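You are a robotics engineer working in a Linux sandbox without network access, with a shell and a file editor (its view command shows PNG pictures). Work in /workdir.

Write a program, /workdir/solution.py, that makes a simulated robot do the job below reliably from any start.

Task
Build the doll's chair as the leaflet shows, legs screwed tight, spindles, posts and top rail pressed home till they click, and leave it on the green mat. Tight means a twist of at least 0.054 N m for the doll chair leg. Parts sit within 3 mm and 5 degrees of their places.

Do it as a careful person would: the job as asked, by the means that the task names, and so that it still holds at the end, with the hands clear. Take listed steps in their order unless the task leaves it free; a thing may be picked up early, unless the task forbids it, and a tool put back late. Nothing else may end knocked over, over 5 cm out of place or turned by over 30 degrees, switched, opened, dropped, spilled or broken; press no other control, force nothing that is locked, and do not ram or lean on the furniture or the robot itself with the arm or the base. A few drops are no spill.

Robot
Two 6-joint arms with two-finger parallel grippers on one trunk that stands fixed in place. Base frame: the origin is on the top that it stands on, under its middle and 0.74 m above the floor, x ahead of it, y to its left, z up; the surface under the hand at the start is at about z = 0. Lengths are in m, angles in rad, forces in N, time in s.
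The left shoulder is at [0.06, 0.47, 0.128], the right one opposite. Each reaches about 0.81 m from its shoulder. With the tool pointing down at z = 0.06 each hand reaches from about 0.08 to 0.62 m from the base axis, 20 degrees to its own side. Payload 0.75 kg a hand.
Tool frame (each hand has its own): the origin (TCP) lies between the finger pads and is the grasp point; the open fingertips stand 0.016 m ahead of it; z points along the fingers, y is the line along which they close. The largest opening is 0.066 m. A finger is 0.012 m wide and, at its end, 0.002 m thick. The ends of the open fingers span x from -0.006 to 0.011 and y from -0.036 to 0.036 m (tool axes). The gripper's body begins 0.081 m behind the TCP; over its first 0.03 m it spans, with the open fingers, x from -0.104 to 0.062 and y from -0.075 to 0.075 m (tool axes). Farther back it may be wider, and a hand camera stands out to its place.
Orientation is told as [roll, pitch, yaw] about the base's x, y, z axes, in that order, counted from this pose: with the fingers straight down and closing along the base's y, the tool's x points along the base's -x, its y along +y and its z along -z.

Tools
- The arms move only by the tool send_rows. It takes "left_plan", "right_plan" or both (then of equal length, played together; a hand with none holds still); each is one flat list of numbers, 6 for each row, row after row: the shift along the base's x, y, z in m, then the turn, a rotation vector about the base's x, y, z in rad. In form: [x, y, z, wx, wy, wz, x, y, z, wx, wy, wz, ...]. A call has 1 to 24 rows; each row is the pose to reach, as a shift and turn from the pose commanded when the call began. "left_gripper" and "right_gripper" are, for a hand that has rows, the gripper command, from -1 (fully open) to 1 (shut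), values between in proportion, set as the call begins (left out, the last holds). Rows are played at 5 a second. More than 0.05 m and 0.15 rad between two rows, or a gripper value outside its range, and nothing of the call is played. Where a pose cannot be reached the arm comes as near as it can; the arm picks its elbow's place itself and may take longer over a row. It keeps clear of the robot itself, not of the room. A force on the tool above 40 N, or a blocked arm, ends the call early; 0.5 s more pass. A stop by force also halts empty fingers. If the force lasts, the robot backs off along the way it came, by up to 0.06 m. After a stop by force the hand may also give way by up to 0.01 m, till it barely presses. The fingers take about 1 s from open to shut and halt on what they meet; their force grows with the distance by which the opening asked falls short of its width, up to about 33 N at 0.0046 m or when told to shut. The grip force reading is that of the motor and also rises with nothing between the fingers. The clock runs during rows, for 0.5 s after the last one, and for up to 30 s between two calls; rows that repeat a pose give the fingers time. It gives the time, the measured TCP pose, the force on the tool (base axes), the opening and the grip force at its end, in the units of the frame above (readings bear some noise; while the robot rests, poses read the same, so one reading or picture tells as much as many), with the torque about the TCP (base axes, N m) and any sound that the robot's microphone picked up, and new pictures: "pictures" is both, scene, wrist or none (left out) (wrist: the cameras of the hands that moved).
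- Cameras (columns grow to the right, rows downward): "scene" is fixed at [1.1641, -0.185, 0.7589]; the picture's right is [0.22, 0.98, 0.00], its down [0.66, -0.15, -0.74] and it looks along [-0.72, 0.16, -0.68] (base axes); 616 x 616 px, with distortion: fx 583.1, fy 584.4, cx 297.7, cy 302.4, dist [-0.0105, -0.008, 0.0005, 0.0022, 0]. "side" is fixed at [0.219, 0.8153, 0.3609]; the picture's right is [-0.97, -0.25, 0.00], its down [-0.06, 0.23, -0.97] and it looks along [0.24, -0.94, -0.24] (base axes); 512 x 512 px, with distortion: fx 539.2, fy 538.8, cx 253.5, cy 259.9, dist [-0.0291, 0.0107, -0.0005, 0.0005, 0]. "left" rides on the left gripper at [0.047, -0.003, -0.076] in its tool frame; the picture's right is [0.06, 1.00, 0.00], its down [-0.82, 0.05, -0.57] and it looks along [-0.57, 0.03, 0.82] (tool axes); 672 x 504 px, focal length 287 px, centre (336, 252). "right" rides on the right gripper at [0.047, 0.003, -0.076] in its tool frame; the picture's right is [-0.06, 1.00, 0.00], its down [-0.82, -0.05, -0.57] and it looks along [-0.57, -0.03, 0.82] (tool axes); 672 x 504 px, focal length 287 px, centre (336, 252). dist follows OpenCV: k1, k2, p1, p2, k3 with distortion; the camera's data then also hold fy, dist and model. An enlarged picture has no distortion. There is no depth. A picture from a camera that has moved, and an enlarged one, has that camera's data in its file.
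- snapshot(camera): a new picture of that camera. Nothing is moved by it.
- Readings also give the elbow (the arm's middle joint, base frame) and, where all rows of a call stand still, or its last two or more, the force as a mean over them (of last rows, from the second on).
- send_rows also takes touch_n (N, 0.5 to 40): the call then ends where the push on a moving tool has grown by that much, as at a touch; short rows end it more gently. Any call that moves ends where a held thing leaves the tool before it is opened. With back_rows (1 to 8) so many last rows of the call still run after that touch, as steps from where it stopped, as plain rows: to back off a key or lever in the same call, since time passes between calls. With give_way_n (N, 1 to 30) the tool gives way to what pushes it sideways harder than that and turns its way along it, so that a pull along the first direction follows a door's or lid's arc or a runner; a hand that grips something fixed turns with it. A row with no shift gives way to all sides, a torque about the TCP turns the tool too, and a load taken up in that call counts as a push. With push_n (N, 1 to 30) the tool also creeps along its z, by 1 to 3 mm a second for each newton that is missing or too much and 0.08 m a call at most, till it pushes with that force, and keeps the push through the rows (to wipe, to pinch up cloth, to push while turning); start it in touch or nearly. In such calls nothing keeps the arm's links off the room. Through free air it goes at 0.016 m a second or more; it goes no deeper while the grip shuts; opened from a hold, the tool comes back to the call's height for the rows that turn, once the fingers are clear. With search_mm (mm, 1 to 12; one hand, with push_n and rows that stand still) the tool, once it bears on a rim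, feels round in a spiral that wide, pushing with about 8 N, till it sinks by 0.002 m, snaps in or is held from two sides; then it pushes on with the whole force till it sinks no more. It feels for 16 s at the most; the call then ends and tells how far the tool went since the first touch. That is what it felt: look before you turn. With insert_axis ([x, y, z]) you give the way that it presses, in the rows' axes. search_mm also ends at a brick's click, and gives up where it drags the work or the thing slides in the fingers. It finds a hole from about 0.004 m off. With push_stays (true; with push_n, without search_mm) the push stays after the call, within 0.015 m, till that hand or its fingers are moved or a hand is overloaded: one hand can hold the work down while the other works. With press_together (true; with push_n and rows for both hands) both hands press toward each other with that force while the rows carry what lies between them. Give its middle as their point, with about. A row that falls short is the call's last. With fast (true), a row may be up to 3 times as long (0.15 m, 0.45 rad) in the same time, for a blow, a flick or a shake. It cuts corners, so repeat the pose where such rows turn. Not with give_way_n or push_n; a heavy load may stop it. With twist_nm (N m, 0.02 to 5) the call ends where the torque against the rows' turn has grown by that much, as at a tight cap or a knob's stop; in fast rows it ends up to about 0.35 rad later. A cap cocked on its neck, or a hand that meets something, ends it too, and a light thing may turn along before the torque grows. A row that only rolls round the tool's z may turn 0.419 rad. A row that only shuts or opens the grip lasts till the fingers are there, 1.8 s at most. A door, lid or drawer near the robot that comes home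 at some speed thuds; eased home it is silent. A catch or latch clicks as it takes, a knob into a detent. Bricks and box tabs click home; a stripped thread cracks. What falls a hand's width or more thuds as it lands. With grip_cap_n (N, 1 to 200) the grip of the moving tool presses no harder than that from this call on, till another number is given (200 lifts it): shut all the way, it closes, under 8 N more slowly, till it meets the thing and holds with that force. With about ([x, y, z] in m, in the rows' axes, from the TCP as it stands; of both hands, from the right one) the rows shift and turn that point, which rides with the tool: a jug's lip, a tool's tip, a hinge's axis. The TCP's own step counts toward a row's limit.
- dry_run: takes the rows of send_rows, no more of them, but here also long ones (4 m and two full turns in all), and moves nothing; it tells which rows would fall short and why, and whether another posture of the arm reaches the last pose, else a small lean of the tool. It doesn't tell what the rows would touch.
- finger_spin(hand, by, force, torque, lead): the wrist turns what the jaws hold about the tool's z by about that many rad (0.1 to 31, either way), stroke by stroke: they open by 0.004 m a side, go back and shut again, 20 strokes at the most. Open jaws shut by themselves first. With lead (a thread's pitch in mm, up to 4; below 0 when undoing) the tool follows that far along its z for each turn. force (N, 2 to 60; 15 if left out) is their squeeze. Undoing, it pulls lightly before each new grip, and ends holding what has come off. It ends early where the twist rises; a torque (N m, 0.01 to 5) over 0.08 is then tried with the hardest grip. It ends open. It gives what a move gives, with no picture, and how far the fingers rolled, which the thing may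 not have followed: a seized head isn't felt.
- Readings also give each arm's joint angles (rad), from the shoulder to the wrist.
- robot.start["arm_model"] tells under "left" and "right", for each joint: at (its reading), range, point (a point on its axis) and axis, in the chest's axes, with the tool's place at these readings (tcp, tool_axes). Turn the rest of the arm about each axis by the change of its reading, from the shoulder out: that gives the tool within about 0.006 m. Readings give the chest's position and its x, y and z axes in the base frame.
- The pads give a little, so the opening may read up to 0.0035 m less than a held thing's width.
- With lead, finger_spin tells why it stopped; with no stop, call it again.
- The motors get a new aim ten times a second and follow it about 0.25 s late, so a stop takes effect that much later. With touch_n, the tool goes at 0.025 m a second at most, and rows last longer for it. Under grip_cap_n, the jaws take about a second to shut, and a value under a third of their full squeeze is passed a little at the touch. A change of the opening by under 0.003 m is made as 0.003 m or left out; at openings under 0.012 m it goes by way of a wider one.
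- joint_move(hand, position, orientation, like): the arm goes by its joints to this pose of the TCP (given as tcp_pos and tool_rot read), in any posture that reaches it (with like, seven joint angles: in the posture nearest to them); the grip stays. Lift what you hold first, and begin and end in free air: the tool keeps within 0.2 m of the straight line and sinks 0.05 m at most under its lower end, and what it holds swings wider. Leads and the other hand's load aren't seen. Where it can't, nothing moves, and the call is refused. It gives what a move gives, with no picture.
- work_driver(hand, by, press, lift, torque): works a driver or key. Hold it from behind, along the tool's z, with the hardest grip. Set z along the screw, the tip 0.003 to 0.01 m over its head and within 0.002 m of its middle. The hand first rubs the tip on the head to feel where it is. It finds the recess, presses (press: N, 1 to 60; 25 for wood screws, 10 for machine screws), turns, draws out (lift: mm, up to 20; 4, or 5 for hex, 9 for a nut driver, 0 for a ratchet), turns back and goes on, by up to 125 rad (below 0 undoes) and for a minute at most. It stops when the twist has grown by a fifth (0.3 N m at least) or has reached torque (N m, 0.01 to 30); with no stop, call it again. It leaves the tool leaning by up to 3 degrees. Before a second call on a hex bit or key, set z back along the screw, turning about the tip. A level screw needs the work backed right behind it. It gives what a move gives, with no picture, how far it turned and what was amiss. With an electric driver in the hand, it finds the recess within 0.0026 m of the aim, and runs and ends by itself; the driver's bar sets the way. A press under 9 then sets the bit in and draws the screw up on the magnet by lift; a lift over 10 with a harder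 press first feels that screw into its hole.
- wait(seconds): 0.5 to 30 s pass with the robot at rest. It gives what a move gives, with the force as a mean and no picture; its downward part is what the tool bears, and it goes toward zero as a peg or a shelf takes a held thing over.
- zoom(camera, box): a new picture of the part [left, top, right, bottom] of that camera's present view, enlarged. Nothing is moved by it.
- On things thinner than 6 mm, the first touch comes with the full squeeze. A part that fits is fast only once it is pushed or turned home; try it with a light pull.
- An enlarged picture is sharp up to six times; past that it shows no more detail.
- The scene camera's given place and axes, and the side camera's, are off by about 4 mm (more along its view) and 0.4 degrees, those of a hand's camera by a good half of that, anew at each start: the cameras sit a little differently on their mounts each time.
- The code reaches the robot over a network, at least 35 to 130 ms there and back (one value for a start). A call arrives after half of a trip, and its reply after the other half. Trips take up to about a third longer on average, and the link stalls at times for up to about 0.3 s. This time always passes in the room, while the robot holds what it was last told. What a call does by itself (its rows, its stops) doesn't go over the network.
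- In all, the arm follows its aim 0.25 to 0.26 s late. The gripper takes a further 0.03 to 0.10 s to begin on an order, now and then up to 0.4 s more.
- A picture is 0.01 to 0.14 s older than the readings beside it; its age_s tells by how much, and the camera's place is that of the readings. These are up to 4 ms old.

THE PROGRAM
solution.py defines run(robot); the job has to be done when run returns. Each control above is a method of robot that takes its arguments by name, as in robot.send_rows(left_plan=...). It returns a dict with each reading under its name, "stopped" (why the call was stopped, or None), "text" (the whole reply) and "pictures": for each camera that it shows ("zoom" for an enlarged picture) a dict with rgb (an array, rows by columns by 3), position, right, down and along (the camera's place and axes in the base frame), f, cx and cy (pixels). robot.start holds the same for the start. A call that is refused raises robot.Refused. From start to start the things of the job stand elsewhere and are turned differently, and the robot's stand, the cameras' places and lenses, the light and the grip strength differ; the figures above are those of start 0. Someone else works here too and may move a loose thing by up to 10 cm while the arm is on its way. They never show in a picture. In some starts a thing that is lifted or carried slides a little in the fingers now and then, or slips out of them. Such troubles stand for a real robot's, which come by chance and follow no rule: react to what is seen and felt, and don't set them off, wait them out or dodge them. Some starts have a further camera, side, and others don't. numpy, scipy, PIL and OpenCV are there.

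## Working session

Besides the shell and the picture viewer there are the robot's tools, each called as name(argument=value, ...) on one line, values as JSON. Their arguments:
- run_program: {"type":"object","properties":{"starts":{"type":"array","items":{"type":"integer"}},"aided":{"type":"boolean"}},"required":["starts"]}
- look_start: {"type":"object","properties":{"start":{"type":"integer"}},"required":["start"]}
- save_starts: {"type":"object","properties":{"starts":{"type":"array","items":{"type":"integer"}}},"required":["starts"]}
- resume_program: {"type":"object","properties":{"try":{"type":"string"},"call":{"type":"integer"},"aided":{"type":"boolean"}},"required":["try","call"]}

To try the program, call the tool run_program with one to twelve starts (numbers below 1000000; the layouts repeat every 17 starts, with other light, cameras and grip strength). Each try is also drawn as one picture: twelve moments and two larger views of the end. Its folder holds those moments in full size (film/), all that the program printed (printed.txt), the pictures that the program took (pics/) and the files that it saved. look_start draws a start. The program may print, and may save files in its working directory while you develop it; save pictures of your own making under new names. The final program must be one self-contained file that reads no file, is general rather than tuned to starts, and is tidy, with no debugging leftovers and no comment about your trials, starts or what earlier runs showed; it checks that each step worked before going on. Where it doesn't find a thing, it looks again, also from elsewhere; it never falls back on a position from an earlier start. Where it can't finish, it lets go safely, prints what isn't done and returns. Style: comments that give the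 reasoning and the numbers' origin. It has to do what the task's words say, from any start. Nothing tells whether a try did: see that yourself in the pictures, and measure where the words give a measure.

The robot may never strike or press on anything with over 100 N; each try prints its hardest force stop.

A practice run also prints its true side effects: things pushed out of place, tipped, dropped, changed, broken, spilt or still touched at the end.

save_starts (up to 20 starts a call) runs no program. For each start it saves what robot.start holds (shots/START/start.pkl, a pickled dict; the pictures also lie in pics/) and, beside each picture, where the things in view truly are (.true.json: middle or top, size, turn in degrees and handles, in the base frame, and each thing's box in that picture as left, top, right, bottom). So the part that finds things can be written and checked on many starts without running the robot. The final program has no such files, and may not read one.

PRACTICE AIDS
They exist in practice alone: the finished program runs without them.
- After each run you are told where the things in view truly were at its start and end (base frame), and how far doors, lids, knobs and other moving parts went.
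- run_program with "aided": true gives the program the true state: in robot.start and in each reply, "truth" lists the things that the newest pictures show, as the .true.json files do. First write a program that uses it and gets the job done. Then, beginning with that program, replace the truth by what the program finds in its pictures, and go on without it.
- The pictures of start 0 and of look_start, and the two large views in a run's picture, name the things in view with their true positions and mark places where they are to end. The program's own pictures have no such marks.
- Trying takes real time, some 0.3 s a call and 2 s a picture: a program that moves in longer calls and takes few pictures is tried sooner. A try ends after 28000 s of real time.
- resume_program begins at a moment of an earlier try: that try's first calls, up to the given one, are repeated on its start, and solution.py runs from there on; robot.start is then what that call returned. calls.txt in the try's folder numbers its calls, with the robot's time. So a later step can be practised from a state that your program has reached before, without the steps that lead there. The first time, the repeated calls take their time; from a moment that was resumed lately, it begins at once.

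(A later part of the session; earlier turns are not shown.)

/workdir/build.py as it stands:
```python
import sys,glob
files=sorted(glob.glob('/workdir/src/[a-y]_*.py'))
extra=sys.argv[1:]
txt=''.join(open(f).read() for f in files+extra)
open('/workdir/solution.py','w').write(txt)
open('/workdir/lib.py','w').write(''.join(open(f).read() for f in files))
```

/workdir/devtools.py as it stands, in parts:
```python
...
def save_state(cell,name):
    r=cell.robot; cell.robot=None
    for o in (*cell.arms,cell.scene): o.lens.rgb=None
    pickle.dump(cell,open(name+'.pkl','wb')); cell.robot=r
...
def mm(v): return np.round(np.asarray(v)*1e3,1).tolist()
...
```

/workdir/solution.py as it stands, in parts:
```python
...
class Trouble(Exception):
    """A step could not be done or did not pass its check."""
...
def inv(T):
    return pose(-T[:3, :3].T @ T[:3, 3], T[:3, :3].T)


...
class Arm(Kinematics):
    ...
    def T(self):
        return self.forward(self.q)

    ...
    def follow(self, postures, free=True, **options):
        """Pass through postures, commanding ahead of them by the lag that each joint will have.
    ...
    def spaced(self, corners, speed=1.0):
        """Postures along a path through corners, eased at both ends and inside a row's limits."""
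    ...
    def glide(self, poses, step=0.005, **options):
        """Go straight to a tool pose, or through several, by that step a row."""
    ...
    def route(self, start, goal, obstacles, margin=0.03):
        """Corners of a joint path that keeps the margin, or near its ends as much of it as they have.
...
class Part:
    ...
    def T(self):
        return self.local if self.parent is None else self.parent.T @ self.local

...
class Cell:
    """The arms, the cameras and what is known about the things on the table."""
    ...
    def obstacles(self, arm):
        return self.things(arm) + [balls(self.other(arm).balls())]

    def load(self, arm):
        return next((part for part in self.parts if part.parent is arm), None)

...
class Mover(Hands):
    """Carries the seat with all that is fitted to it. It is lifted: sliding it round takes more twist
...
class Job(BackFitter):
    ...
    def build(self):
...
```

```bash
cd /workdir; sed -n 1,250p src/k_job.py
```

```text
# ---------------------------------------------------------------- the legs

LEG_GRIPS = [(rod_grip(height, tilt, depth), merit - 0.1 * tilt) for tilt in np.arange(0.4, 1.35, 0.15)
             for height, depth, merit in ((0.114, 0.002, 1), (0.122, 0.007, 0.7))]  # the second reaches farther
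LEG_GRIPS += shallow_grips(Leg, 0.1, (0.7, 0.85, 1.0, 1.15, 1.3, 1.45))
THUMB_SPOTS = np.array([(x, y, -11) for y, row in ((-55, (0, 28, -28)), (55, (0, 22, -22)), (0, (66, -66, 0)), (-15, (66, -66)))
                        for x in row]) / 1000  # on the seat's underside, clear of the legs


def leg_place(insert, depth):
    """Pose of a leg in the seat's frame with its stud that deep in an insert."""
    return pose(insert + EZ * depth, FLIPPED)


class LegFitter(Mover):
    """Screws the legs into the upturned seat and stands the stool up."""

    def vacant(self, place):
        """Whether an insert or hole of the seat has no part in it."""
        return all(norm(part.local[:3, 3] - place) > 0.015 for part in self.work[1:])

    def over_leg(self, arm, T):
        """Tool pose for a grip from straight above on a leg at T, the wrist rolled back."""
        return pose(apply(T, EZ * LEG_GRIP), tool_axes(heading(T[:3, 3] - arm.shoulder), roll=-2.4))

    def fit_leg(self):
        arm, free = self.right, [insert for insert in INSERTS if self.vacant(insert)]
        if self.load(arm) is None:
            self.make_way_for_legs(free)
        insert = max(free, key=lambda insert: self.ease(self.seat.T, insert))
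        mouth = leg_place(insert, 0)
        leg = self.fetch(arm, Leg, self.seat.T @ mouth, LEG_GRIPS, 25)
        self.offer(arm, leg, mouth)
        self.enter(arm, leg, mouth, 0.004)  # the stud drops that far before its thread bites
        leg.parent, leg.local, leg.home = self.seat, leg_place(insert, 0.004), leg_place(insert, leg.shank)
        self.release(arm, 0.016)

    def make_way_for_legs(self, free):
        """Bring the farthest leg, and one of the free inserts, within the right hand's reach."""
        arm = self.right
        far, leaflet = self.loose(Leg, arm)[-1], [self.leaflet.obstacle()]
        if not self.tray.drawn and far.parent is self.tray and all(
                self.best_spin(arm, far, far.T, grip, leaflet, 0.014)[0] * merit < 0.3 for grip, merit in LEG_GRIPS):
            self.draw_tray()

        def best(T):
            return max(self.ease(T, insert) for insert in free)
        for _ in range(3):
            if len(free) < 4 and best(self.seat.T) < 0.6:
                self.turn_seat(best)

    def screw(self, leg):
        arm, helper = self.right, self.left
        G = self.over_leg(arm, leg.T)
        self.approach(arm, shifted(G, EZ * 0.05), 0.036)
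        q = arm.inverse(G, arm.q)
        sweep = np.vstack([arm.balls(np.r_[q[:5], roll]) for roll in np.linspace(-2.9, 2.9, 14)])
        spots = [(spot, min(norm(spot - leg.T[:3, 3]) / 0.1, 1)) for spot in apply(self.seat.T, THUMB_SPOTS)]
        self.hold_down(helper, spots, sweep, 10)
        pictures = [self.look(owner, self.seat.corners(), 0.03) for owner in (self.scene, arm)]
        self.place_work(pictures)
        self.keep("screw", pictures, self.work)
        G = self.over_leg(arm, leg.T)
        arm.glide(G, 0.008)
        self.wind(arm, G[:3, 3])
        self.note("wound", mm(difference(arm.T, G)[:3]), self.true(leg))
        leg.local, leg.fast = leg.home, True
        arm.grip(0.034)
        self.let_up(helper)
        arm.glide(arm.T @ BACK, 0.01)

    def wind(self, arm, spot):
        """Turn a leg in, with the TCP at that spot, until it resists. Held with 18 N it slips at about
        0.2 N m, which is well over what is asked and spares the thread. The seat shifts a little as the
        leg turns; shut fingers tell where it is along one line, so each grip is at right angles to the
        last."""
        def felt():
            return spot + arm.T[:3, 1] * ((arm.T[:3, 3] - spot) @ arm.T[:3, 1])

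        resisted = False
        for _ in range(12):
            arm.settle(pose(spot, rot(between(arm.T[:3, 2], -EZ)) @ arm.T[:3, :3]), tolerance=0.001, tries=4)
            arm.relax()
            arm.grip(0, 18, 6)
            width, spot = arm.opening, felt()
            if abs(width - Leg.width) > 0.005:
                raise Trouble("the leg is not between the fingers")
            if resisted:
                twists = []
                for _ in range(4):
                    arm.roll(0.035)
                    twists.append(-arm.twist)
                self.note("prove", np.round(twists, 2), arm.opening)
                if np.mean(twists[1:]) > 0.12:  # the joint's own friction reads as 0.03 N m
                    return
            resisted = False
            log = []  #dev
            while not resisted and arm.aim[5] < 2.3:
                arm.roll(0.39)
                resisted = -arm.twist > 0.11 or arm.opening < width - 0.0015
                log.append(-arm.twist)  #dev
            spot = felt()
            self.note("wind", np.round(log, 2), width, arm.opening, mm(arm.T[:3, 3]), mm(spot))
            arm.grip(0.034, rows=3)
            arm.roll(-np.pi * next(half for half in (1.5, 0.5, -0.5) if arm.aim[5] - half * np.pi > -2.85))
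        raise Trouble("the leg does not get tight")

    def draw_tray(self):
        """The leaflet stands under the right upper arm, which comes down on it when it stretches for the
        farthest leg. So the tray is taken by its rim and drawn 3 cm nearer, well within what may be."""
        arm, tray, options = self.right, self.tray, []
        pull = -0.034 * level(heading(tray.T[:3, 3] - arm.shoulder))
        rim = tray.half - tray.width / 2
        spots = [(x, rim[1], 0) for x in np.arange(0.03, 0.1, 0.01)] + [(rim[0], y, np.pi / 2) for y in np.arange(0.075, 0.12, 0.01)]
        for x, y, angle in spots:
            for half_turn in (0, np.pi):
                G = tray.T @ pose([x, y, tray.floor + 0.003 + FINGERTIP], tool_axes(angle + half_turn))
                lever = abs(np.cross(G[:3, 3] - tray.T[:3, 3], unit(pull))[2])  # would swing the tray
                rating = min(arm.rate([G @ BACK, G], self.things(arm, [tray]), 0.026),
                             arm.rate([G, shifted(G, pull)], [self.leaflet.obstacle()], 0.026))
                options.append((rating * (1 - 6 * lever), G))
        rating, G = max(options, key=lambda option: option[0])
        self.note("tray", round(rating, 2), mm(apply(inv(tray.T), G[:3, 3])))
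        if rating <= 0:
            raise Trouble("no grip on the tray")
        self.approach(arm, G @ BACK, 0.026)
        arm.glide(shifted(G, EZ * 0.012))
        arm.settle(shifted(G, EZ * 0.006), tolerance=0.002, tries=3)
        arm.glide(shifted(G, -EZ * 0.005), 0.002, free=False)  # till a fingertip rests on the tray's floor
        arm.take(tray, 20)
        self.note("rim", arm.opening, mm(difference(arm.T, G)[:3]))
        before, tray.drawn = arm.T[:3, 3], True
        arm.glide(shifted(G, pull), 0.003, free=False)
        tray.T = shifted(tray.T, (arm.T[:3, 3] - before) * [1, 1, 0])
        self.note("drawn", mm(arm.T[:3, 3] - before), self.true(tray))
        self.release(arm, 0.012)

    def ease(self, T, insert):
        """From 1 down to 0 as an insert of a seat at T turns away from the right shoulder. Farther round,
        a hand that points straight down cannot reach it, or the left hand finds no room beside it."""
        off = heading(T[:3, :3] @ insert) - heading(self.right.shoulder - T[:3, 3]) - 0.1
        return float(np.clip(1 - (wrap(off) / 1.15) ** 2, 0.01, 1))

    def turn_seat(self, merit):
        """Turn the upturned seat to a pose of greater merit."""
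        self.locate([self.mat])
        poses = [(upturned_seat(*self.mat.T[:2, 3], heading(self.seat.T[:3, 0]) + turn), turn) for turn in wrap(ROUND)]
        self.move_work([self.right], self.leg_grips(), [(T, merit(T) * (1 - 0.03 * abs(turn))) for T, turn in poses])

    def standing(self):
        """Poses in which the chair may stand, with their merit. The left hand reaches all the holes only
        if the back faces it and is as near as the mat allows."""
        towards = heading(self.left.shoulder - self.mat.T[:3, 3])
        place = np.r_[self.mat.T[:2, 3], MAT_TOP + STOOL_HEIGHT - SEAT_SIZE[2] / 2] + 0.025 * level(towards)
        return [(pose(place, rot(EZ * (towards - np.pi / 2 + off))), 1 - 2 * abs(off)) for off in (0, 0.13, -0.13)]

    def plan_rolls(self):
        """Poses in which the right hand can hold the upturned stool out, each with the left hand's move
        from there to a standing pose; the best last."""
        seat, now, rolls = self.seat, self.seat.T, []
        nearer = -level(heading(self.mat.T[:3, 3] - self.right.shoulder))
        for yaw, shift, height in itertools.product(ROUND, (0.06, 0.02), (0.13, 0.1)):
            seat.T = T = shifted(upturned_seat(*self.mat.T[:2, 3], yaw), nearer * shift + EZ * height)
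            least = 0.7 * max([roll.rating for _, roll in rolls], default=0)
            if self.plan_move([self.right], self.leg_grips(), [(T, 1)], 0.4):
                roll = self.plan_move([self.left], self.edge_grips(), self.standing(), least)
                rolls += [(T, roll)] if roll else []
        seat.T = now
        return sorted(rolls, key=lambda r: r[1].rating)

    def stand_up(self):
        """No one grip can turn the stool over, as the hand would end inside the table. So the right hand
        holds it up by a leg, and the left takes it by the seat's edge and rolls it over."""
        self.locate([self.mat])
        rolls = self.plan_rolls()
        for _ in range(3 if rolls else 0):
            wanted, top = rolls[-1]
            lifts = ((self.plan_move([self.right], self.leg_grips(), [(T, 1)], 0.3), roll)
                     for T, roll in rolls[::-1] if roll.rating > 0.7 * top.rating)
            lift, roll = next((pair for pair in lifts if pair[0]), (None, None))
            self.note("flip", round(top.rating, 2), lift and (round(lift.rating, 2), round(roll.rating, 2)))
            if lift:
                break
            self.turn_seat(lambda T: 0.51 + 0.49 * T[:3, 0] @ wanted[:3, 0])
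        else:
            raise Trouble("no way to turn the stool over")
        self.stand_by(lift)
        self.take_work(lift)
        self.carry_work(lift)
        self.take_work(roll)
        self.leave_work(lift)
        self.park(self.right)
        self.carry_work(roll)
        self.set_down(roll)


# ---------------------------------------------------------------- the back

RAIL_GRIPS = [(rail_grip(angle, tilt, roll), 1 - abs(angle) - 0.3 * abs(tilt))
              for angle in (0, -0.2, 0.2) for tilt in np.arange(-0.75, 0.8, 0.15) for roll in (0, np.pi)]
UPRIGHT_GRIPS = [(rod_grip(0.104, tilt, 0.005), 0.9 + 0.07 * tilt) for tilt in (1.45, 1.3, 1.15, 1.0)]
UPRIGHT_GRIPS += shallow_grips(Spindle, 0.1, (1.3, 1.45, 1.6))
TIP_GRIPS = [rod_grip(0.111, tilt, 0.011) for tilt in (0.8, 1.0, 1.2, 1.4)]
UPRIGHTS = [(Spindle, hole) for hole in HOLES[1:6]] + [(Post, hole) for hole in HOLES[[0, 6]]]  # in the leaflet's order
FRONT_SPOTS = np.array([(x, y, 0.011) for x in (-0.04, 0, 0.04) for y in (-0.04, -0.02)])
STARTED = 0.005                                          # an upright stands in its hole this far above home
RAIL_HOME = pose(HOLES[3] + EZ * (0.106 + Rail.height / 2))


class BackFitter(LegFitter):
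    """Presses the spindles, the posts and the top rail home."""

    def steady(self, arm, busy):
        """Hold the seat's front down: the holes lie behind the rear legs, so a push on them tips the chair."""
        spots = [(apply(self.seat.T, spot), 1 - 4 * norm(spot[:2] - [0, -0.04])) for spot in FRONT_SPOTS]
        self.hold_down(arm, spots, busy, 8)

    def fit_upright(self, kind, hole):
        arm, mouth, started = self.left, pose(hole), pose(hole + EZ * (STARTED - kind.shank))
        rod = self.fetch(arm, kind, self.seat.T @ started, UPRIGHT_GRIPS, 200)
        self.offer(arm, rod, mouth)
        self.enter(arm, rod, mouth, 0.0)
        self.steady(self.right, arm.balls())
        clicks = self.clicks
        self.start_upright(rod, started)
        self.release(arm, 0.005, inv(arm.T) @ shifted(arm.T, EZ * 0.045))
        clicked = self.clicks > clicks or self.press_top(arm, rod, rod.ends[1])
        self.let_up(self.right)
        self.judge(rod, clicked)

    def start_upright(self, rod, started):
        """Push a held upright in far enough to stand. Beside its hole it would fall when let go, so the
        cameras check its height. In doubt it counts as in: pulling it out would tip the chair."""
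        arm, clicks = self.left, self.clicks
        G = self.carried_to(arm, rod, self.seat.T @ started)
        rod.parent, rod.local, rod.home = self.seat, started, shifted(started, -EZ * STARTED)
        for force in (12, 18):
            self.push(arm, G, G[:3, 3], force)
            if self.clicks > clicks:
                return
            pictures = [self.look(owner, rod.corners(), 0.02) for owner in (self.scene, *self.arms)]
            T, quality = self.fit([rod], rod.T, freedoms(rod.T, np.eye(3) * 0.003, np.eye(3) * 0.03), pictures)
            self.note("started", mm(T[:3, 3] - rod.T[:3, 3]), quality.round(2))
            self.keep("started", pictures, [rod], T)
            if T[2, 3] < rod.T[2, 3] + 0.0025 or np.sum(quality > 0.35) < 2:
                return
        rod.parent, rod.local = arm, inv(arm.T) @ T
        raise Trouble(f"the {rod.name} stands beside its hole")
```

```bash
cd /workdir; sed -n 250,500p src/k_job.py
```

```text
        raise Trouble(f"the {rod.name} stands beside its hole")

    def press_again(self, part):
        self.inspect_back([part])
        if isinstance(part, Rail):
            self.park(self.left)
            return self.press_rail(part)
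        self.steady(self.right, self.left.balls())
        clicked = self.press_top(self.left, part, part.ends[1])
        self.let_up(self.right)
        self.judge(part, clicked)

    def judge(self, part, clicked):
        """A click between two calls goes unheard. Then a part that has borne the full push must be seen
        at its home height."""
        if clicked:
            part.local = part.home
        else:
            self.inspect_back([part])
            if part.local[2, 3] > part.home[2, 3] + 0.0012:
                raise Trouble(f"the {part.name} does not click home")
        part.fast = True

    def inspect_back(self, parts):
        """Measure how high some parts of the back stand and how they lean."""
        self.park(self.right)
        targets = {part: part.balls()[:, :3] for part in parts}
        self.watch(self.right, targets, self.left.q, self.watch(self.left, targets, self.right.q))
        corners = np.vstack([part.corners() for part in parts + [self.seat]])
        pictures = [self.look(owner, corners) for owner in (self.scene, *self.arms)]
        self.keep("back", pictures, self.work)
        self.park(self.right)
        if not self.place_work(pictures):
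            raise Trouble("the chair is not where it was")
        for part in parts:
            foot = apply(part.T, EZ * 0.005) if isinstance(part, Rod) else apply(self.seat.T, HOLES[3])
            T, quality = self.fit([part], part.T, freedoms(part.T, [EZ * 0.002], [EX * 0.025, EY * 0.025], foot), pictures)
            self.note("back", part.name, mm(difference(inv(self.seat.T) @ T, part.home)[2]), mm(0.12 * (inv(self.seat.T) @ T)[:2, 2]), quality.round(2))
            if quality.max() < 0.35:
                part.attach(None)
                part.lost, part.fast = True, False
                raise Trouble(f"the {part.name} is not in its place")
            part.T = T
            part.fast &= part.local[2, 3] < part.home[2, 3] + 0.003

    def straighten(self, rod):
        """Take an upright by its top with the very fingertips, and set it plumb."""
        arm, obstacles = self.left, self.things(self.left, [rod])
        rating, G = max((self.best_spin(arm, rod, rod.T, grip, obstacles, 0.006) for grip in TIP_GRIPS), key=lambda r: r[0])
        self.note("straighten", round(rating, 2))
        if rating < -0.3:  # a brush of a neighbour only makes that lean
            raise Trouble(f"no room to straighten the {rod.name}")
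        self.approach(arm, G @ BACK, rod.width + 0.006)
        arm.glide(G @ pose(-EZ * 0.015))
        arm.settle(G @ pose(-EZ * 0.012), tolerance=0.001, tries=4)
        arm.glide(G, 0.003)
        arm.take(rod, 15)
        across = arm.T[:3, 1] * (arm.T[:3, 1] @ (arm.T[:3, 3] - G[:3, 3]))  # shutting has centred it in the fingers
        G = turned(shifted(arm.T, -across), between(rod.T[:3, 2], EZ), apply(rod.T, EZ * 0.005))
        arm.glide(G, 0.002, free=False)
        arm.settle(G, tolerance=0.0005, tries=5)
        arm.relax()
        rod.local = rod.home
        self.release(arm, 0.006)

    def true_up(self):
        """Pressing leaves uprights leaning by up to 5 mm, and the rail's holes catch a tenon from 2 mm
        off. Tells whether all are still home."""
        rods = [part for part in self.work if isinstance(part, (Spindle, Post))]
        for limit in (0.0014, 0.0016, 0.0018):
            self.inspect_back(rods)
            leaning = [rod for rod in rods if rod.length * norm(rod.local[:2, 2]) > limit]
            if not leaning or not all(rod.fast for rod in rods):
                break
            for rod in leaning:
                self.straighten(rod)
        return all(rod.fast for rod in rods)

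    def fit_rail(self):
        arm, mouth = self.right, shifted(RAIL_HOME, EZ * 0.009)
        if not self.true_up():
            return
        self.park(self.left)
        rail = self.fetch(arm, Rail, self.seat.T @ RAIL_HOME, RAIL_GRIPS, 200)
        self.offer(arm, rail, mouth)
        self.enter(arm, rail, mouth, 0.005)  # it drops freely to within 3 mm of home
        rail.parent, rail.local, rail.home = self.seat, shifted(RAIL_HOME, EZ * 0.002), RAIL_HOME
        arm.relax()
        self.release(arm, 0.016)
        self.note(self.true(rail))
        self.press_rail(rail)

    def press_rail(self, rail):
        self.judge(rail, self.press_top(self.right, rail, apply(rail.T, EZ * Rail.height / 2)))


# ---------------------------------------------------------------- the whole job

class Job(BackFitter):
    ready = done = False
    tangled = unsure = False  # after a trouble: the hands may touch something, things may have moved

    def prepare(self):
        for arm in self.arms:
            arm.swing(arm.q - [0, 0.04, 0, 0, 0, 0])
            self.travel(arm, np.r_[arm.q[0], PARKED[1:]])  # up first, as nothing is known yet of what stands about
            self.park(arm)
        self.find_kit()
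        self.calibrate_arms()
        self.take_stock()
        self.ready, self.unsure = True, False

    def well_placed(self):
        """Whether the chair has all its feet on the mat and its back to the left arm."""
        feet = apply(inv(self.mat.T) @ self.seat.T, INSERTS)[:, :2]
        off = difference(self.seat.T, self.standing()[0][0])
        return np.all(np.abs(feet) < Mat.half - 0.004) and norm(off[:3]) < 0.03 and norm(off[3:]) < 0.4

    def shift_chair(self):
        self.locate([self.mat])
        self.move_work(self.arms, self.edge_grips(), self.standing())

    def finish(self):
        for arm in self.arms:
            self.park(arm)
        self.locate([self.mat])
        if not self.place_work(self.look_at_work()):
            raise Trouble("the chair does not look as it should")
        self.done = self.well_placed()

    def free_hands(self):
        """Draw the hands off whatever they touch. They keep a load that they still hold."""
        for arm in sorted(self.arms, key=lambda arm: arm.squeeze < 5):
            load = self.load(arm)
            if load is not None and not arm.holds():
                load.attach(None)
                load.lost, arm.bias, load = True, arm.unloaded, None
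            if load is None and arm.opening > 0.004:
                arm.grip(min(arm.opening + (0.005 if arm.opening < 0.013 else 0.02), 0.066))
            for way in (EZ,) if load or arm.opening < 0.004 else (-arm.T[:3, 2], EZ):
                T = shifted(arm.T, way * 0.04)
                if arm.straight(arm.T, T, arm.q):
                    arm.glide(T, 0.006, free=False)
                    break
            arm.swing(arm.q - arm.lag(arm.q, arm.way))  # after a stop, the commanded pose is not known
        self.tangled = False

    def look_round(self):
        for arm in self.arms:
            self.park(arm)
        self.locate(self.work)
        self.take_stock()
        self.unsure = False

    def put_work_down(self):
        arm = self.seat.parent
        self.park(self.other(arm))
        self.place_aloft()
        goals = [(upturned_seat(*self.mat.T[:2, 3], yaw), 0.5) for yaw in ROUND] + ([] if self.loose(Leg, arm) else self.standing())
        move = self.plan_move([arm], [(inv(self.seat.local), Seat if arm.grasp > 0.019 else Leg, 1)], goals)
        if move is None:
            raise Trouble("no way to put the work down")
        self.carry_work(move)
        self.set_down(move)

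    def next_step(self):
        """What is due now, in words and as a call, going by what is known of the work."""
        started = next((part for part in self.work[1:] if not part.fast), None)
        if self.tangled:
            return "freeing the hands", self.free_hands
        if not self.ready:
            return "finding the parts", self.prepare
        if self.seat.parent is not None:
            return "putting the work down", self.put_work_down
        if self.unsure:
            return "looking how things stand", self.look_round
        if isinstance(started, Leg):
            return "screwing a leg tight", lambda: self.screw(started)
        if self.loose(Leg, self.right):
            return "fitting a leg", self.fit_leg
        if self.seat.T[2, 2] < -0.9:
            return "standing the stool up", self.stand_up
        if not self.well_placed():
            return "standing the chair on the mat", self.shift_chair
        if started is not None:
            return f"pressing the {started.name} home", lambda: self.press_again(started)
        for kind, hole in UPRIGHTS:
            if self.vacant(hole):
                return f"fitting a {kind.name}", lambda: self.fit_upright(kind, hole)
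        if self.loose(Rail, self.right):
            return "fitting the top rail", self.fit_rail
        return "taking the last look", self.finish

    def attempt(self, what, step):
        self.note("==", what)
        try:
            step()
        except Exception as trouble:  # whatever it is, the hands must not be left as they are
            print(f"While {what}: {trouble}")
            self.mishap(trouble)
            self.tangled = self.unsure = True
            return False
        self.checkpoint(what)
        return True

    def let_go(self, arm):
        """The last resort: lower a hand's load to the table where it is, as far as the arm reaches, and open."""
        gap = min(part.corners()[:, 2].min() for part in self.parts if part.rides_with(arm))
        lower = [shifted(arm.T, -EZ * drop) for drop in np.linspace(gap - 0.01, 0, 12)]
        arm.glide(next(T for T in lower if arm.straight(arm.T, T, arm.q)), 0.003, free=False)
        self.load(arm).attach(None)
        self.release(arm, 0.02)

    def give_up(self):
        self.attempt("freeing the hands", self.free_hands)
        for arm in self.arms:
            if self.load(arm) is not None:
                self.attempt("laying the load down", self.put_work_down if self.seat.parent is arm else lambda: self.put_aside(arm))
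            if self.load(arm) is not None:
                self.attempt("letting go", lambda: self.let_go(arm))
            self.attempt("clearing the hands", lambda: self.park(arm))
        wanted = collections.Counter(leg=4, spindle=5, post=2, rail=1)
        wanted.subtract(part.name for part in self.work[1:] if part.fast)
        left = [f"{name}s to fit: {count}" for name, count in wanted.items() if count]
        print("Not done:", "; ".join(left + ["the finished chair was not seen standing on the mat"]))

    def build(self):
        failures = collections.Counter()
        for _ in range(150):  # 20 steps do the job when nothing goes wrong
            what, step = self.next_step()
            stage = what, len(self.work)
            failures[stage] += not self.attempt(what, step)
            if self.done:
                return print("The chair is built and stands on the mat.")
            if failures[stage] > 5:
                break
        self.give_up()


def run(robot):
    Job(robot).build()
```

```bash
cd /workdir; cat e1.py e4.py; cat devtools.py; cat t31.py; cat final.py | head -60
```

```text
import sys; sys.path.insert(0,'/workdir')
from devtools import *
@guarded
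def run(robot):
    Job(robot).build()
import sys,os; sys.path.insert(0,'/workdir')
from devtools import *
def collect(robot):
    c=Job(robot); c.prepare(); rng=np.random.default_rng(N); data=[]
    jobs=[(Leg,c.right,LEG_GRIPS,25)]*2+[(Spindle,c.left,UPRIGHT_GRIPS,200)]*5+[(Post,c.left,UPRIGHT_GRIPS,200)]*2+[(Rail,c.right,RAIL_GRIPS,200)]
    for kind,arm,grips,force in jobs:
        S=c.standing()[0][0]
        goal=c.seat.T@leg_place(max(INSERTS,key=lambda i:c.ease(c.seat.T,i)),0) if kind is Leg else S@RAIL_HOME if kind is Rail else S@pose(HOLES[3])
        try:
            part=c.fetch(arm,kind,goal,grips,force)
            path=arm.spaced(arm.route(arm.q,c.bring(arm,part,goal),c.obstacles(arm)))
            arm.follow(path[:int(rng.uniform(0.15,1)*len(path))+1]); at=part.T
            arm.grip(arm.opening+0.012); c.parts.remove(part)
            arm.glide(shifted(arm.T,EZ*.02)); c.park(arm)
            save_state(c,f'd{robot.n:04d}'); rec=dict(kind=kind.name,at=at,state=f'd{robot.n:04d}',pics=[],truth=[])
            for k,p in enumerate(c.glimpses(*WORKSPACE)):
                rec['pics'].append(robot.n); rec['truth'].append(robot.truth)
                if k==2: break
            for a in c.arms: c.park(a)
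            data.append(rec); pickle.dump(data,open('drops.pkl','wb'))
        except Trouble as e:
            c.note('!!',e); c.free_hands()
            for a in c.arms: c.park(a)
N=int(os.getcwd().split('start')[-1])
@guarded
def run(robot):
    collect(robot) if N>=1000 else Job(robot).build()
import pickle, time, numpy as np
import lib
from lib import *
np.set_printoptions(legacy='1.25',suppress=True,linewidth=200)
class Rec:
    """robot wrapper that logs every call"""
    def __init__(s,robot,log=False):
        s.r=robot; s.start=robot.start; s.Refused=robot.Refused; s.log=log
        s.f=open('log.pkl','wb'); pickle.dump(('start',{},robot.start,0),s.f); s.n=0; s.truth=robot.start.get('truth'); s.t=robot.start['t']
    def __getattr__(s,name):
        def f(**k):
            t=time.time(); s.n+=1
            r=getattr(s.r,name)(**k)
            if r.get('truth'): s.truth=r['truth']
            s.t=r.get('t',s.t)
            x=[l for l in r['text'].split('\n') if l and not l.startswith(('left','right','chest','t:','stops so far','pic','zoom','truth'))]
            if name in('zoom','snapshot'): x=[l for l in x if 'heard' in l]
            if x: print('   >>',s.n,name,x,file=LOG,flush=True)
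            pickle.dump((name,k,{a:b for a,b in r.items() if a!='pictures' or s.log},time.time()-t),s.f); s.f.flush()
            return r
        return f
class _Log:
    f=None
    def write(s,t):
        s.f=s.f or open('notes.txt','w'); s.f.write(t)
    def flush(s): s.f.flush()
LOG=_Log()
def readlog(d):
    import glob
    f=open(glob.glob(f'/workdir/runs/{d}/log.pkl')[0],'rb'); L=[]
    while True:
        try: L.append(pickle.load(f))
        except EOFError: return L
def truth_pose(t):
    R=rot(EZ*np.radians(t['yaw']))
    if t.get('tilt',0)>90: R=R@rot(EX*np.pi)
    return pose(t.get('centre',t.get('top')),R)
def truth_parts(cell,truth,n=None):
    cell.truth0=truth
    cell.seat=Seat(truth_pose(named(truth,'seat')[0])); cell.mat.T=shifted(truth_pose(named(truth,'mat')[0]),-EZ*MAT_TOP)
    lf=named(truth,'leaflet'); c,yaw=(lf[0]['centre'],lf[0]['yaw']) if lf else LEAF[n]
    cell.leaflet.T=pose([c[0],c[1],0],rot(EZ*np.radians(yaw))); cell.parts=[cell.leaflet,cell.mat,cell.seat]
    for k,K in (('chair leg',Leg),('thin',Spindle),('post',Post)):
        cell.parts+=[K(pose(np.array(t['centre'])-EZ*K.length/2)) for t in named(truth,k)]
    cell.parts+=[Rail(truth_pose(t)@pose([0,0.0115,0])) for t in named(truth,'rail')]
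    legs=named(truth,'chair leg'); g=pose(np.mean([l['centre'] for l in legs],0)*[1,1,0],truth_pose(dict(legs[0],tilt=0))[:3,:3])
    cell.tray=LegTray(g@pose([0,.05,0]))
    po=named(truth,'post'); t2=UprightTray(pose(np.mean([l['centre'] for l in po],0)*[1,1,0],truth_pose(po[0])[:3,:3])@pose([0,-.02,0]))
    for p in cell.parts:
        if p.name in('leg','rail'): p.attach(cell.tray)
        if p.name in('spindle','post'): p.attach(t2)
    cell.parts+=[cell.tray,t2]
def guarded(f):
    def run(robot):
        import traceback
        try: f(Rec(robot))
        except Exception as e: print('FAIL',repr(e)[:200],[f'{t.name}:{t.lineno}' for t in traceback.extract_tb(e.__traceback__)[1:]])
    return run
def save_state(cell,name):
    r=cell.robot; cell.robot=None
    for o in (*cell.arms,cell.scene): o.lens.rgb=None
    pickle.dump(cell,open(name+'.pkl','wb')); cell.robot=r
def load_state(path,robot=None):
    cell=pickle.load(open('/workdir/runs/'+path+'.pkl','rb')); cell.robot=robot or Fake(0)
    if robot: cell.left.read(robot.start); cell.right.read(robot.start)
    for p in cell.work[1:]:
        if p.home is None and p.fast: p.home=p.local
    return cell
def _checkpoint(s,what): save_state(s,f's{s.robot.n:04d}')
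def _mishap(s,e):
    import traceback
    s.note('!! TROUBLE',e,[f'{t.name}:{t.lineno}' for t in traceback.extract_tb(e.__traceback__)[1:]]); save_state(s,f'x{s.robot.n:04d}')
    s.keep('trouble',[s.look(o) for o in (s.scene,*s.arms)],[p for p in s.parts if p.name not in('tray','mat','leaflet')])
Cell.checkpoint=_checkpoint; Cell.mishap=_mishap
def mm(v): return np.round(np.asarray(v)*1e3,1).tolist()
def named(T,n): return [t for t in T if n in t['name']]
def stash(p,name):
    p=copy.copy(p); p.rgb=p.rgb.astype(np.uint8); p.owner=None; p.__dict__.pop('shade',0); pickle.dump(p,open(name+'.pic','wb'))
def unstash(path):
    p=pickle.load(open('/workdir/runs/'+path+'.pic','rb')); p.rgb=p.rgb.astype(np.float32); p.blockers=getattr(p,'blockers',np.zeros((0,4))); return p
def overlay(p,shape,T,col=(255,0,255),im=None):
    im=p.rgb[...,::-1].astype(np.uint8).copy() if im is None else im
    pts,_,_=outline(p,[(apply(T,c),t) for c,t in shape])
    for u in p.project(pts): cv2.circle(im,(int(round(u[0]*16)),int(round(u[1]*16))),16,col,-1,cv2.LINE_AA,4)
    return im
def row(ims):
    h=max(i.shape[0] for i in ims); return np.hstack([np.pad(i,((0,h-i.shape[0]),(0,0),(0,0))) for i in ims])
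def _note(s,*a): print(f'[{s.robot.n} {s.robot.t:.0f}s]',*a,file=LOG,flush=True)
def _keep(s,tag,pictures,parts=(),T=None):
    ims=[]
    for p in pictures:
        im=p.rgb[...,::-1].astype(np.uint8).copy(); q=copy.copy(p); q.blockers=np.zeros((0,4))
        for k,part in enumerate(parts): overlay(q,part.shape,T if T is not None and k==0 else part.T,(255,0,255) if k==0 else (0,255,0),im)
        ims.append(im)
    cv2.imwrite(f'k{s.robot.n:04d}_{tag}.jpg',row(ims),[cv2.IMWRITE_JPEG_QUALITY,88])
def _true(s,part):
    """truth entry nearest to the part (needs an aided run)"""
    if not s.robot.truth: return None
    s.look(s.scene)
    key={'leg':'chair leg','spindle':'thin'}.get(part.name,part.name); c=part.corners() if part.shape else part.T[None,:3,3]; c=(c.min(0)+c.max(0))/2
    t=min(named(s.robot.truth,key),key=lambda t:norm(t['centre']-c),default=None)
    return t and (t['centre'],t['yaw'],t.get('tilt'),t['foot_top_z'])
Cell.note=_note; Cell.keep=_keep; Cell.true=_true; lib.mm=mm
LEAF={1:([0.175,-0.246],136),6:([0.194,-0.293],147)}
class Fake:
    def __init__(s,n):
        import glob,json
        s.start=pickle.load(open(f'/workdir/shots/{n}/start.pkl','rb')); s.n=s.t=0; T=[]
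        for f in sorted(glob.glob(f'/workdir/shots/{n}/pics/*.true.json')):
            for t in json.load(open(f))['things']:
                if not any(t['name']==u['name'] and t.get('centre')==u.get('centre') for u in T): T.append(t)
        s.truth=T
def fake_cell(n):
    r=Fake(n); c=Job(r); truth_parts(c,r.truth,n); c.left.q=c.right.q=PARKED; return c
SHOTS=(0,1,2,3,5,6,8,10,12,13,14,15,16)
def fake_stool(n,yaw=None):
    c=fake_cell(n)
    for leg,i in zip(c.loose(Leg,c.right),INSERTS): leg.parent,leg.local,leg.fast=c.seat,leg_place(i,leg.shank),True; leg.home=leg.local
    if yaw is not None: c.seat.T=upturned_seat(*c.mat.T[:2,3],yaw)
    return c
def fake_chair(n):
    c=fake_stool(n); c.seat.T=c.standing()[0][0]
    for K,h in UPRIGHTS:
        r=c.loose(K,c.left)[0]; r.parent,r.local,r.fast=c.seat,pose(h-EZ*.009),True; r.home=r.local
    return c
def run_pics(run):
    """call number -> picture file stem, for snapshots and zooms"""
    import glob
    L=readlog(run); files=sorted(glob.glob(f'/workdir/runs/{run}/pics/*.png'),key=lambda f:int(f.split('/')[-1].split('_')[0]))
    files=[f[:-4] for f in files if not f.split('/')[-1].startswith('000')]
    calls=[i for i,x in enumerate(L) if x[0] in('zoom','snapshot')]
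    return L,dict(zip(calls,files))
def run_pic(L,P,i,cell):
    import json
    d=json.load(open(P[i]+'.json')); d['rgb']=cv2.imread(P[i]+'.png')[...,::-1]
    for x in L[:i+1]:
        for a in cell.arms: a.read(x[2])
    return Picture(d,getattr(cell,L[i][1]['camera']))
def moments(run):
    """rebuild from the notes: (kind, call, cell, arm, part, mouth, step) just before each inspect / inspect_back"""
    import re,glob,os
    L,P=run_pics(run); ev=[]
    for l in open(f'/workdir/runs/{run}/notes.txt'):
        m=re.match(r'\[(\d+) \d+s\] (\S+) ?(.*)',l)
        if m: ev.append((int(m[1]),m[2],m[3],[float(x) for x in re.findall(r'-?\d+\.?\d*',m[3])]))
    cuts=[i for i,e in enumerate(ev) if e[1]=='==']+[len(ev)]
    def read(c,n):
        for x in L[max(n-40,0):n+1]:
            for a in c.arms: a.read(x[2])
    for i,j in zip(cuts,cuts[1:]):
        n0,_,what,_=ev[i]; E=ev[i+1:j]
        if not what.startswith('fitting') or not os.path.exists(f'/workdir/runs/{run}/s{n0:04d}.pkl'): continue
        c=load_state(f'{run}/s{n0:04d}'); K={'leg':Leg,'spindle':Spindle,'post':Post,'rail':Rail}[what.split()[-1]]
        arm=c.right if K in(Leg,Rail) else c.left; seatT=c.seat.T; seats={}; last=None
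        for n,k,rest,v in E:
            if k=='taken': seatT=None
            if k=='work' and seatT is not None: seats[n]=seatT; seatT=stepped(seatT,np.array(v[:6])/1e3); last=n
            if k=='discs' and seatT is not None: seatT=stepped(seatT,np.array([v[1],v[2],0,0,0,v[3]])/1e3)
            if k=='back' and K is Rail and n in seats and ('b',n) not in seats:
                seats['b',n]=1; d=copy.deepcopy(c); d.seat.T=seats[n]; read(d,n); yield 'back',n,d,None,None,None,what
            if k=='enter' and 'first' not in seats and seatT is not None: seats['first']=(n,seatT,np.array(v[-3:])/1e3)
        if 'first' not in seats: continue
        n1,S,off=seats['first']; read(c,n1)
        if K is Leg: mouth=leg_place(min(INSERTS,key=lambda p:norm((apply(S,p)-arm.T[:3,3])[:2])),0)
        elif K is Rail: mouth=shifted(RAIL_HOME,EZ*.009)
        else: mouth=pose(next(h for _,h in UPRIGHTS if c.vacant(h)))
        part=c.load(arm) or min(c.loose(K,arm),key=lambda p:p.parent is None); part.parent=arm; part.local=inv(arm.T)@shifted(S@mouth,off)
        helds=[(n,v) for n,k,rest,v in E if k=='held' and 'down' not in rest and n-1 in seats]
        n,v=[h for h in helds if h[0]<n1][-1]; read(c,n); part.T=stepped(part.T,-np.array(v[:6])/1e3)
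        for n,v in helds:
            read(c,n); d=copy.deepcopy(c); d.seat.T=seats[n-1]
            yield 'held',n,d,getattr(d,arm.name),d.parts[c.parts.index(part)],mouth,what
def dataset(pattern):
    import glob
    out=[]
    for d in sorted(glob.glob('/workdir/runs/'+pattern)):
        run=d.split('/')[-1]
        try: L,P=run_pics(run)
        except Exception: continue
        for kind,n,c,arm,part,mouth,what in moments(run):
            calls=[n-2,n-1,n] if kind=='held' else [i for i in (n-2,n-1,n) if i in P and all(j in P for j in range(i,n))]
            c.robot=None; out.append(dict(run=run,kind=kind,n=n,cell=c,arm=arm,part=part,mouth=mouth,what=what,pics=[(L[i][1]['camera'],P[i]) for i in calls]))
    return out
def open_moment(m):
    import json
    m=copy.deepcopy(m); c=m['cell']; c.robot=Fake.__new__(Fake); c.robot.n=m['n']; c.robot.t=0; c.robot.truth=None; pics=[]
    for cam,stem in m['pics']:
        d=json.load(open(stem+'.json')); d['rgb']=cv2.imread(stem+'.png')[...,::-1]; pics.append(Picture(d,getattr(c,cam)))
    return m,c,pics
"""offline: which strays can be lifted, and how many passes they need"""
from devtools import *
import sys
Cell.note=lambda s,*a: None
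rng=np.random.default_rng(int(sys.argv[1]))
for trial in range(int(sys.argv[2])):
    n=SHOTS[rng.integers(len(SHOTS))]; K=(Leg,Spindle,Post,Rail)[trial%4]
    c=fake_cell(n) if K is Leg else fake_chair(n) if K is Rail else fake_stool(n)
    if K is not Leg: c.seat.T=c.standing()[0][0]
    arm=c.right if K in(Leg,Rail) else c.left; grips={Leg:LEG_GRIPS,Rail:RAIL_GRIPS}.get(K,UPRIGHT_GRIPS)
    goal=c.seat.T@(leg_place(max(INSERTS,key=lambda i:c.ease(c.seat.T,i)),0) if K is Leg else RAIL_HOME if K is Rail else pose(HOLES[3]))
    part=c.loose(K,arm)[0]; home=part.T[:3,3]; part.attach(None)
    rests=resting(c.corners_at([part],pose()),part.beads[:,:3].mean(0)) if K is Rail else [part.rest]
    while True:
        at=(home+(goal[:3,3]-home)*rng.uniform()+rng.normal(size=3)*.06)*[1,1,0]; k=rng.integers(len(rests))
        T=shifted(pose(at)@spin(rng.uniform(0,7))@rests[k],EZ*c.floor(at)); B=part.balls(T)
        if min((d(B[:,:3]+EZ*.003)-B[:,3]).min() for d in c.things(arm,[part]))>0: break
    part.T=T; log=[]; t0=time.time()
    c.loose=lambda kind,a:[part]; c.park=c.put_aside=lambda a:None
    def pick(h,p,G,f): p.parent,p.local=h,inv(G)@p.T; h.opening=p.across(inv(p.local)); log.append(h.name[0]+'pick%.0f'%(1e3*rise(p,T,G,h.opening+.02)))
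    def lay(h,p,T): p.parent,p.local=None,T; log.append('lay')
    def ho(p,g,f):
        q,grip=c.plan_meeting(p,g); p.parent=c.other(p.parent); p.local=inv(grip); p.parent.opening=p.across(grip); log.append(p.parent.name[0]+str(np.round(grip[[0,2],3]*1e3)))
    c.pick,c.lay,c.hand_over=pick,lay,ho; c.note=lambda *a: log.append(a[-1] if a[0]=='fetch' else a[2]) if a[0] in('fetch','meeting') else None
    try: c.fetch(arm,K,goal,grips,20); r='ok'
    except Trouble as e: r=str(e)
    print(K.name,k,at[:2].round(2),*log,r,round(time.time()-t0))
"""build the stripped solution.py"""
import glob,re,ast
txt=open('/workdir/src/_head.txt').read()+''.join(open(f).read() for f in sorted(glob.glob('/workdir/src/[a-y]_*.py')))
out=[l for l in txt.split('\n') if not re.match(r'\s*self\.(note|keep|checkpoint|mishap)\(',l) and not l.endswith('#dev')]
txt='\n'.join(out); tree=ast.parse(txt)
open('/workdir/solution.py','w').write(txt)
names=[n.id for n in ast.walk(tree) if isinstance(n,ast.Name) and isinstance(n.ctx,ast.Load)]+[n.attr for n in ast.walk(tree) if isinstance(n,ast.Attribute) and isinstance(n.ctx,ast.Load)]
for f in ast.walk(tree):
    if isinstance(f,(ast.FunctionDef,ast.ClassDef)) and f.name not in names and f.name not in('run','__init__'): print('unused def',f.name)
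    if isinstance(f,ast.FunctionDef):
        loads={n.id for n in ast.walk(f) if isinstance(n,ast.Name) and isinstance(n.ctx,ast.Load)}
        for n in ast.walk(f):
            if isinstance(n,ast.Name) and isinstance(n.ctx,ast.Store) and n.id not in loads and n.id!='_': print('unused var',f.name,n.id,n.lineno)
        for a in f.args.args:
            if a.arg not in loads and a.arg!='self': print('unused arg',f.name,a.arg)
for n in tree.body:
    if isinstance(n,ast.Assign):
        for m in ast.walk(n):
            if isinstance(m,ast.Name) and isinstance(m.ctx,ast.Store) and m.id not in names: print('unused const',m.id)
for i,l in enumerate(out):
    if re.search(r'\bmm\(|self\.true\(|truth',l): print('leftover',i+1,l)
print(len(out),'lines;',sum(len(l)>120 for l in out),'over 120, longest',max(map(len,out)))
```

```bash
cd /workdir; python3 build.py; cp old/solution_041.py solution.py; (timeout 560 python3 t31.py 1 24 > /tmp/a1.txt &) ; timeout 560 python3 t31.py 2 24 > /tmp/a2.txt; sleep 5; cat /tmp/a1.txt /tmp/a2.txt | cut -c1-170
```

```text
leg 0 [ 0.65 -0.27] 0.33 rpick2 0.2 l[ 2. 62.] 0.96 r[  1. 116.] ok 6
spindle 0 [ 0.39 -0.02] 0.2 lpick10 ok 1
post 0 [0.28 0.1 ] 0.0 no grip on the post 1
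rail 2 [ 0.41 -0.14] 0.1 rpick-13 0.25 l[50.  0.] 0.86 r[ 1. 13.] ok 10
leg 0 [ 0.66 -0.37] 0.43 rpick5 ok 2
spindle 0 [0.29 0.12] 0.14 lpick2 ok 1
post 0 [0.22 0.09] 0.4 lpick12 ok 1
rail 0 [ 0.47 -0.16] 0.4 rpick-14 0.25 l[-46.  13.] 0.25 r[50.  0.] 0.25 l[-46. -13.] 0.82 r[ 3. 13.] ok 6
leg 0 [ 0.42 -0.22] 0.31 rpick2 ok 2
spindle 0 [ 0.39 -0.04] 0.0 no grip on the spindle 1
post 0 [0.18 0.03] 0.23 lpick13 ok 1
rail 1 [ 0.32 -0.09] 0.0 no grip on the rail 0
leg 0 [ 0.46 -0.16] 0.25 rpick8 0.21 l[ 5. 30.] 0.96 r[ -1. 116.] ok 6
spindle 0 [0.42 0.05] 0.41 lpick7 ok 1
post 0 [0.24 0.04] 0.26 lpick3 ok 1
rail 1 [ 0.49 -0.24] 0.29 rpick-6 0.21 l[47.  0.] 0.86 r[ 1. 13.] ok 4
leg 0 [ 0.7  -0.29] 0.19 rpick7 0.2 l[ 1. 62.] 0.96 r[ -1. 116.] ok 5
spindle 0 [0.25 0.18] 0.25 lpick13 ok 1
post 0 [0.17 0.06] 0.49 lpick4 ok 1
rail 0 [ 0.44 -0.08] 0.0 no grip on the rail 0
leg 0 [ 0.71 -0.23] 0.22 rpick7 ok 2
spindle 0 [0.45 0.11] 0.32 lpick11 ok 1
post 0 [0.13 0.11] 0.36 lpick10 ok 1
rail 2 [ 0.46 -0.08] 0.0 no grip on the rail 9
leg 0 [ 0.42 -0.29] 0.43 rpick5 ok 2
spindle 0 [ 0.4 -0. ] 0.04 lpick13 0.2 r[11. 62.] 1.0 l[ -2. 105.] ok 4
post 0 [ 0.37 -0.03] 0.09 rpick7 1.0 l[  2. 105.] ok 2
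rail 2 [ 0.5  -0.14] rpick-12 lay 0.74 rpick-14 ok 3
leg 0 [ 0.58 -0.21] 0.37 rpick5 ok 2
spindle 0 [0.42 0.02] 0.27 lpick4 0.2 r[11. 62.] 1.0 l[ -2. 105.] ok 4
post 0 [0.2  0.08] 0.35 lpick10 ok 1
rail 2 [ 0.62 -0.34] 0.52 rpick-12 ok 0
leg 0 [ 0.64 -0.29] 0.33 rpick5 ok 2
spindle 0 [0.21 0.14] 0.19 lpick7 ok 1
post 0 [0.25 0.06] 0.13 lpick-3 ok 1
rail 1 [ 0.4  -0.18] 0.17 rpick-14 0.25 l[-50.   0.] 0.22 r[-22.   0.] 0.21 l[50.  0.] 0.82 r[ 3. 13.] ok 7
leg 0 [ 0.54 -0.04] 0.21 lpick2 0.22 r[ 3. 30.] 0.2 l[-1. 62.] 0.96 r[  1. 116.] ok 13
spindle 0 [0.31 0.15] 0.14 lpick8 0.2 r[11. 62.] 1.0 l[ -2. 105.] ok 3
post 0 [0.22 0.08] 0.12 lpick6 ok 1
rail 1 [ 0.46 -0.22] 0.62 rpick-13 0.2 l[-0.  0.] 0.22 r[ 46. -13.] 0.22 l[-25.   0.] 0.22 r[ 24. -13.] 0.25 l[-50.   0.] no good grip on the rail 11
leg 0 [ 0.67 -0.24] 0.16 rpick7 0.2 l[-2. 62.] 0.96 r[  1. 116.] ok 5
spindle 0 [0.33 0.11] 0.55 lpick7 ok 1
post 0 [0.3 0.1] 0.13 lpick9 ok 1
rail 3 [ 0.52 -0.14] 0.0 no grip on the rail 0
leg 0 [ 0.47 -0.22] 0.47 rpick-1 ok 2
spindle 0 [0.16 0.34] 0.44 lpick6 ok 1
post 0 [0.2  0.23] 0.31 lpick3 ok 1
rail 3 [ 0.39 -0.07] 0.0 no grip on the rail 0
```

```bash
cd /workdir; cat > e5.py <<'EOF'
"""dev: the normal job, with the fingers opened on purpose in mid-carry, to practise the recovery"""
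import sys,os; sys.path.insert(0,'/workdir')
from devtools import *
N=int(os.getcwd().split('start')[-1]); rng=np.random.default_rng(N)
DROPS={}
if rng.random()<0.6: DROPS[1+int(rng.integers(4))]=rng.uniform(0,1)
DROPS[5+int(rng.integers(7))]=rng.uniform(0,1)
if rng.random()<0.8: DROPS[12]=rng.uniform(0,1)
WORK=[rng.uniform(0,1)] if N%4==0 else []
travel0,carry0=Cell.travel,Mover.carry_work
def drop(c,arm):
    c.note('## DROP',c.load(arm).name,mm(c.load(arm).T[:3,3])); save_state(c,f'd{c.robot.n:04d}')
    arm.grip(arm.opening+0.014); arm.grip(0,200,6); c.note('## fell to',c.true(c.load(arm)))
    raise Trouble('dropped on purpose')
def travel(c,arm,q,margin=0.03,**o):
    part=c.load(arm)
    if isinstance(part,Piece) and len(c.work) in DROPS and q is not None:
        share=DROPS.pop(len(c.work)); path=arm.spaced(arm.route(arm.q,q,c.obstacles(arm),margin))
        arm.follow(path[:int(share*len(path))+1]); drop(c,arm)
    travel0(c,arm,q,margin,**o)
def carry(c,move):
    if WORK and len(c.work)==5:
        arm,grip=move.arm,inv(c.seat.local)
        if arm is c.left or N%8==0:
            arm.glide(move.path[0]@grip,0.004); arm.glide([T@grip for T in move.path[1:2+int(WORK.pop()*11)]],0.012); drop(c,arm)
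    carry0(c,move)
Cell.travel=travel; Mover.carry_work=carry
@guarded
def run(robot):
    print('drops',{k:round(v,2) for k,v in DROPS.items()},WORK)
    Job(robot).build()
EOF
python3 build.py && cp e5.py solution.py; df -h /workdir | tail -1
```

```text
/dev/vda        252G  7.7G   74G  10% /
```

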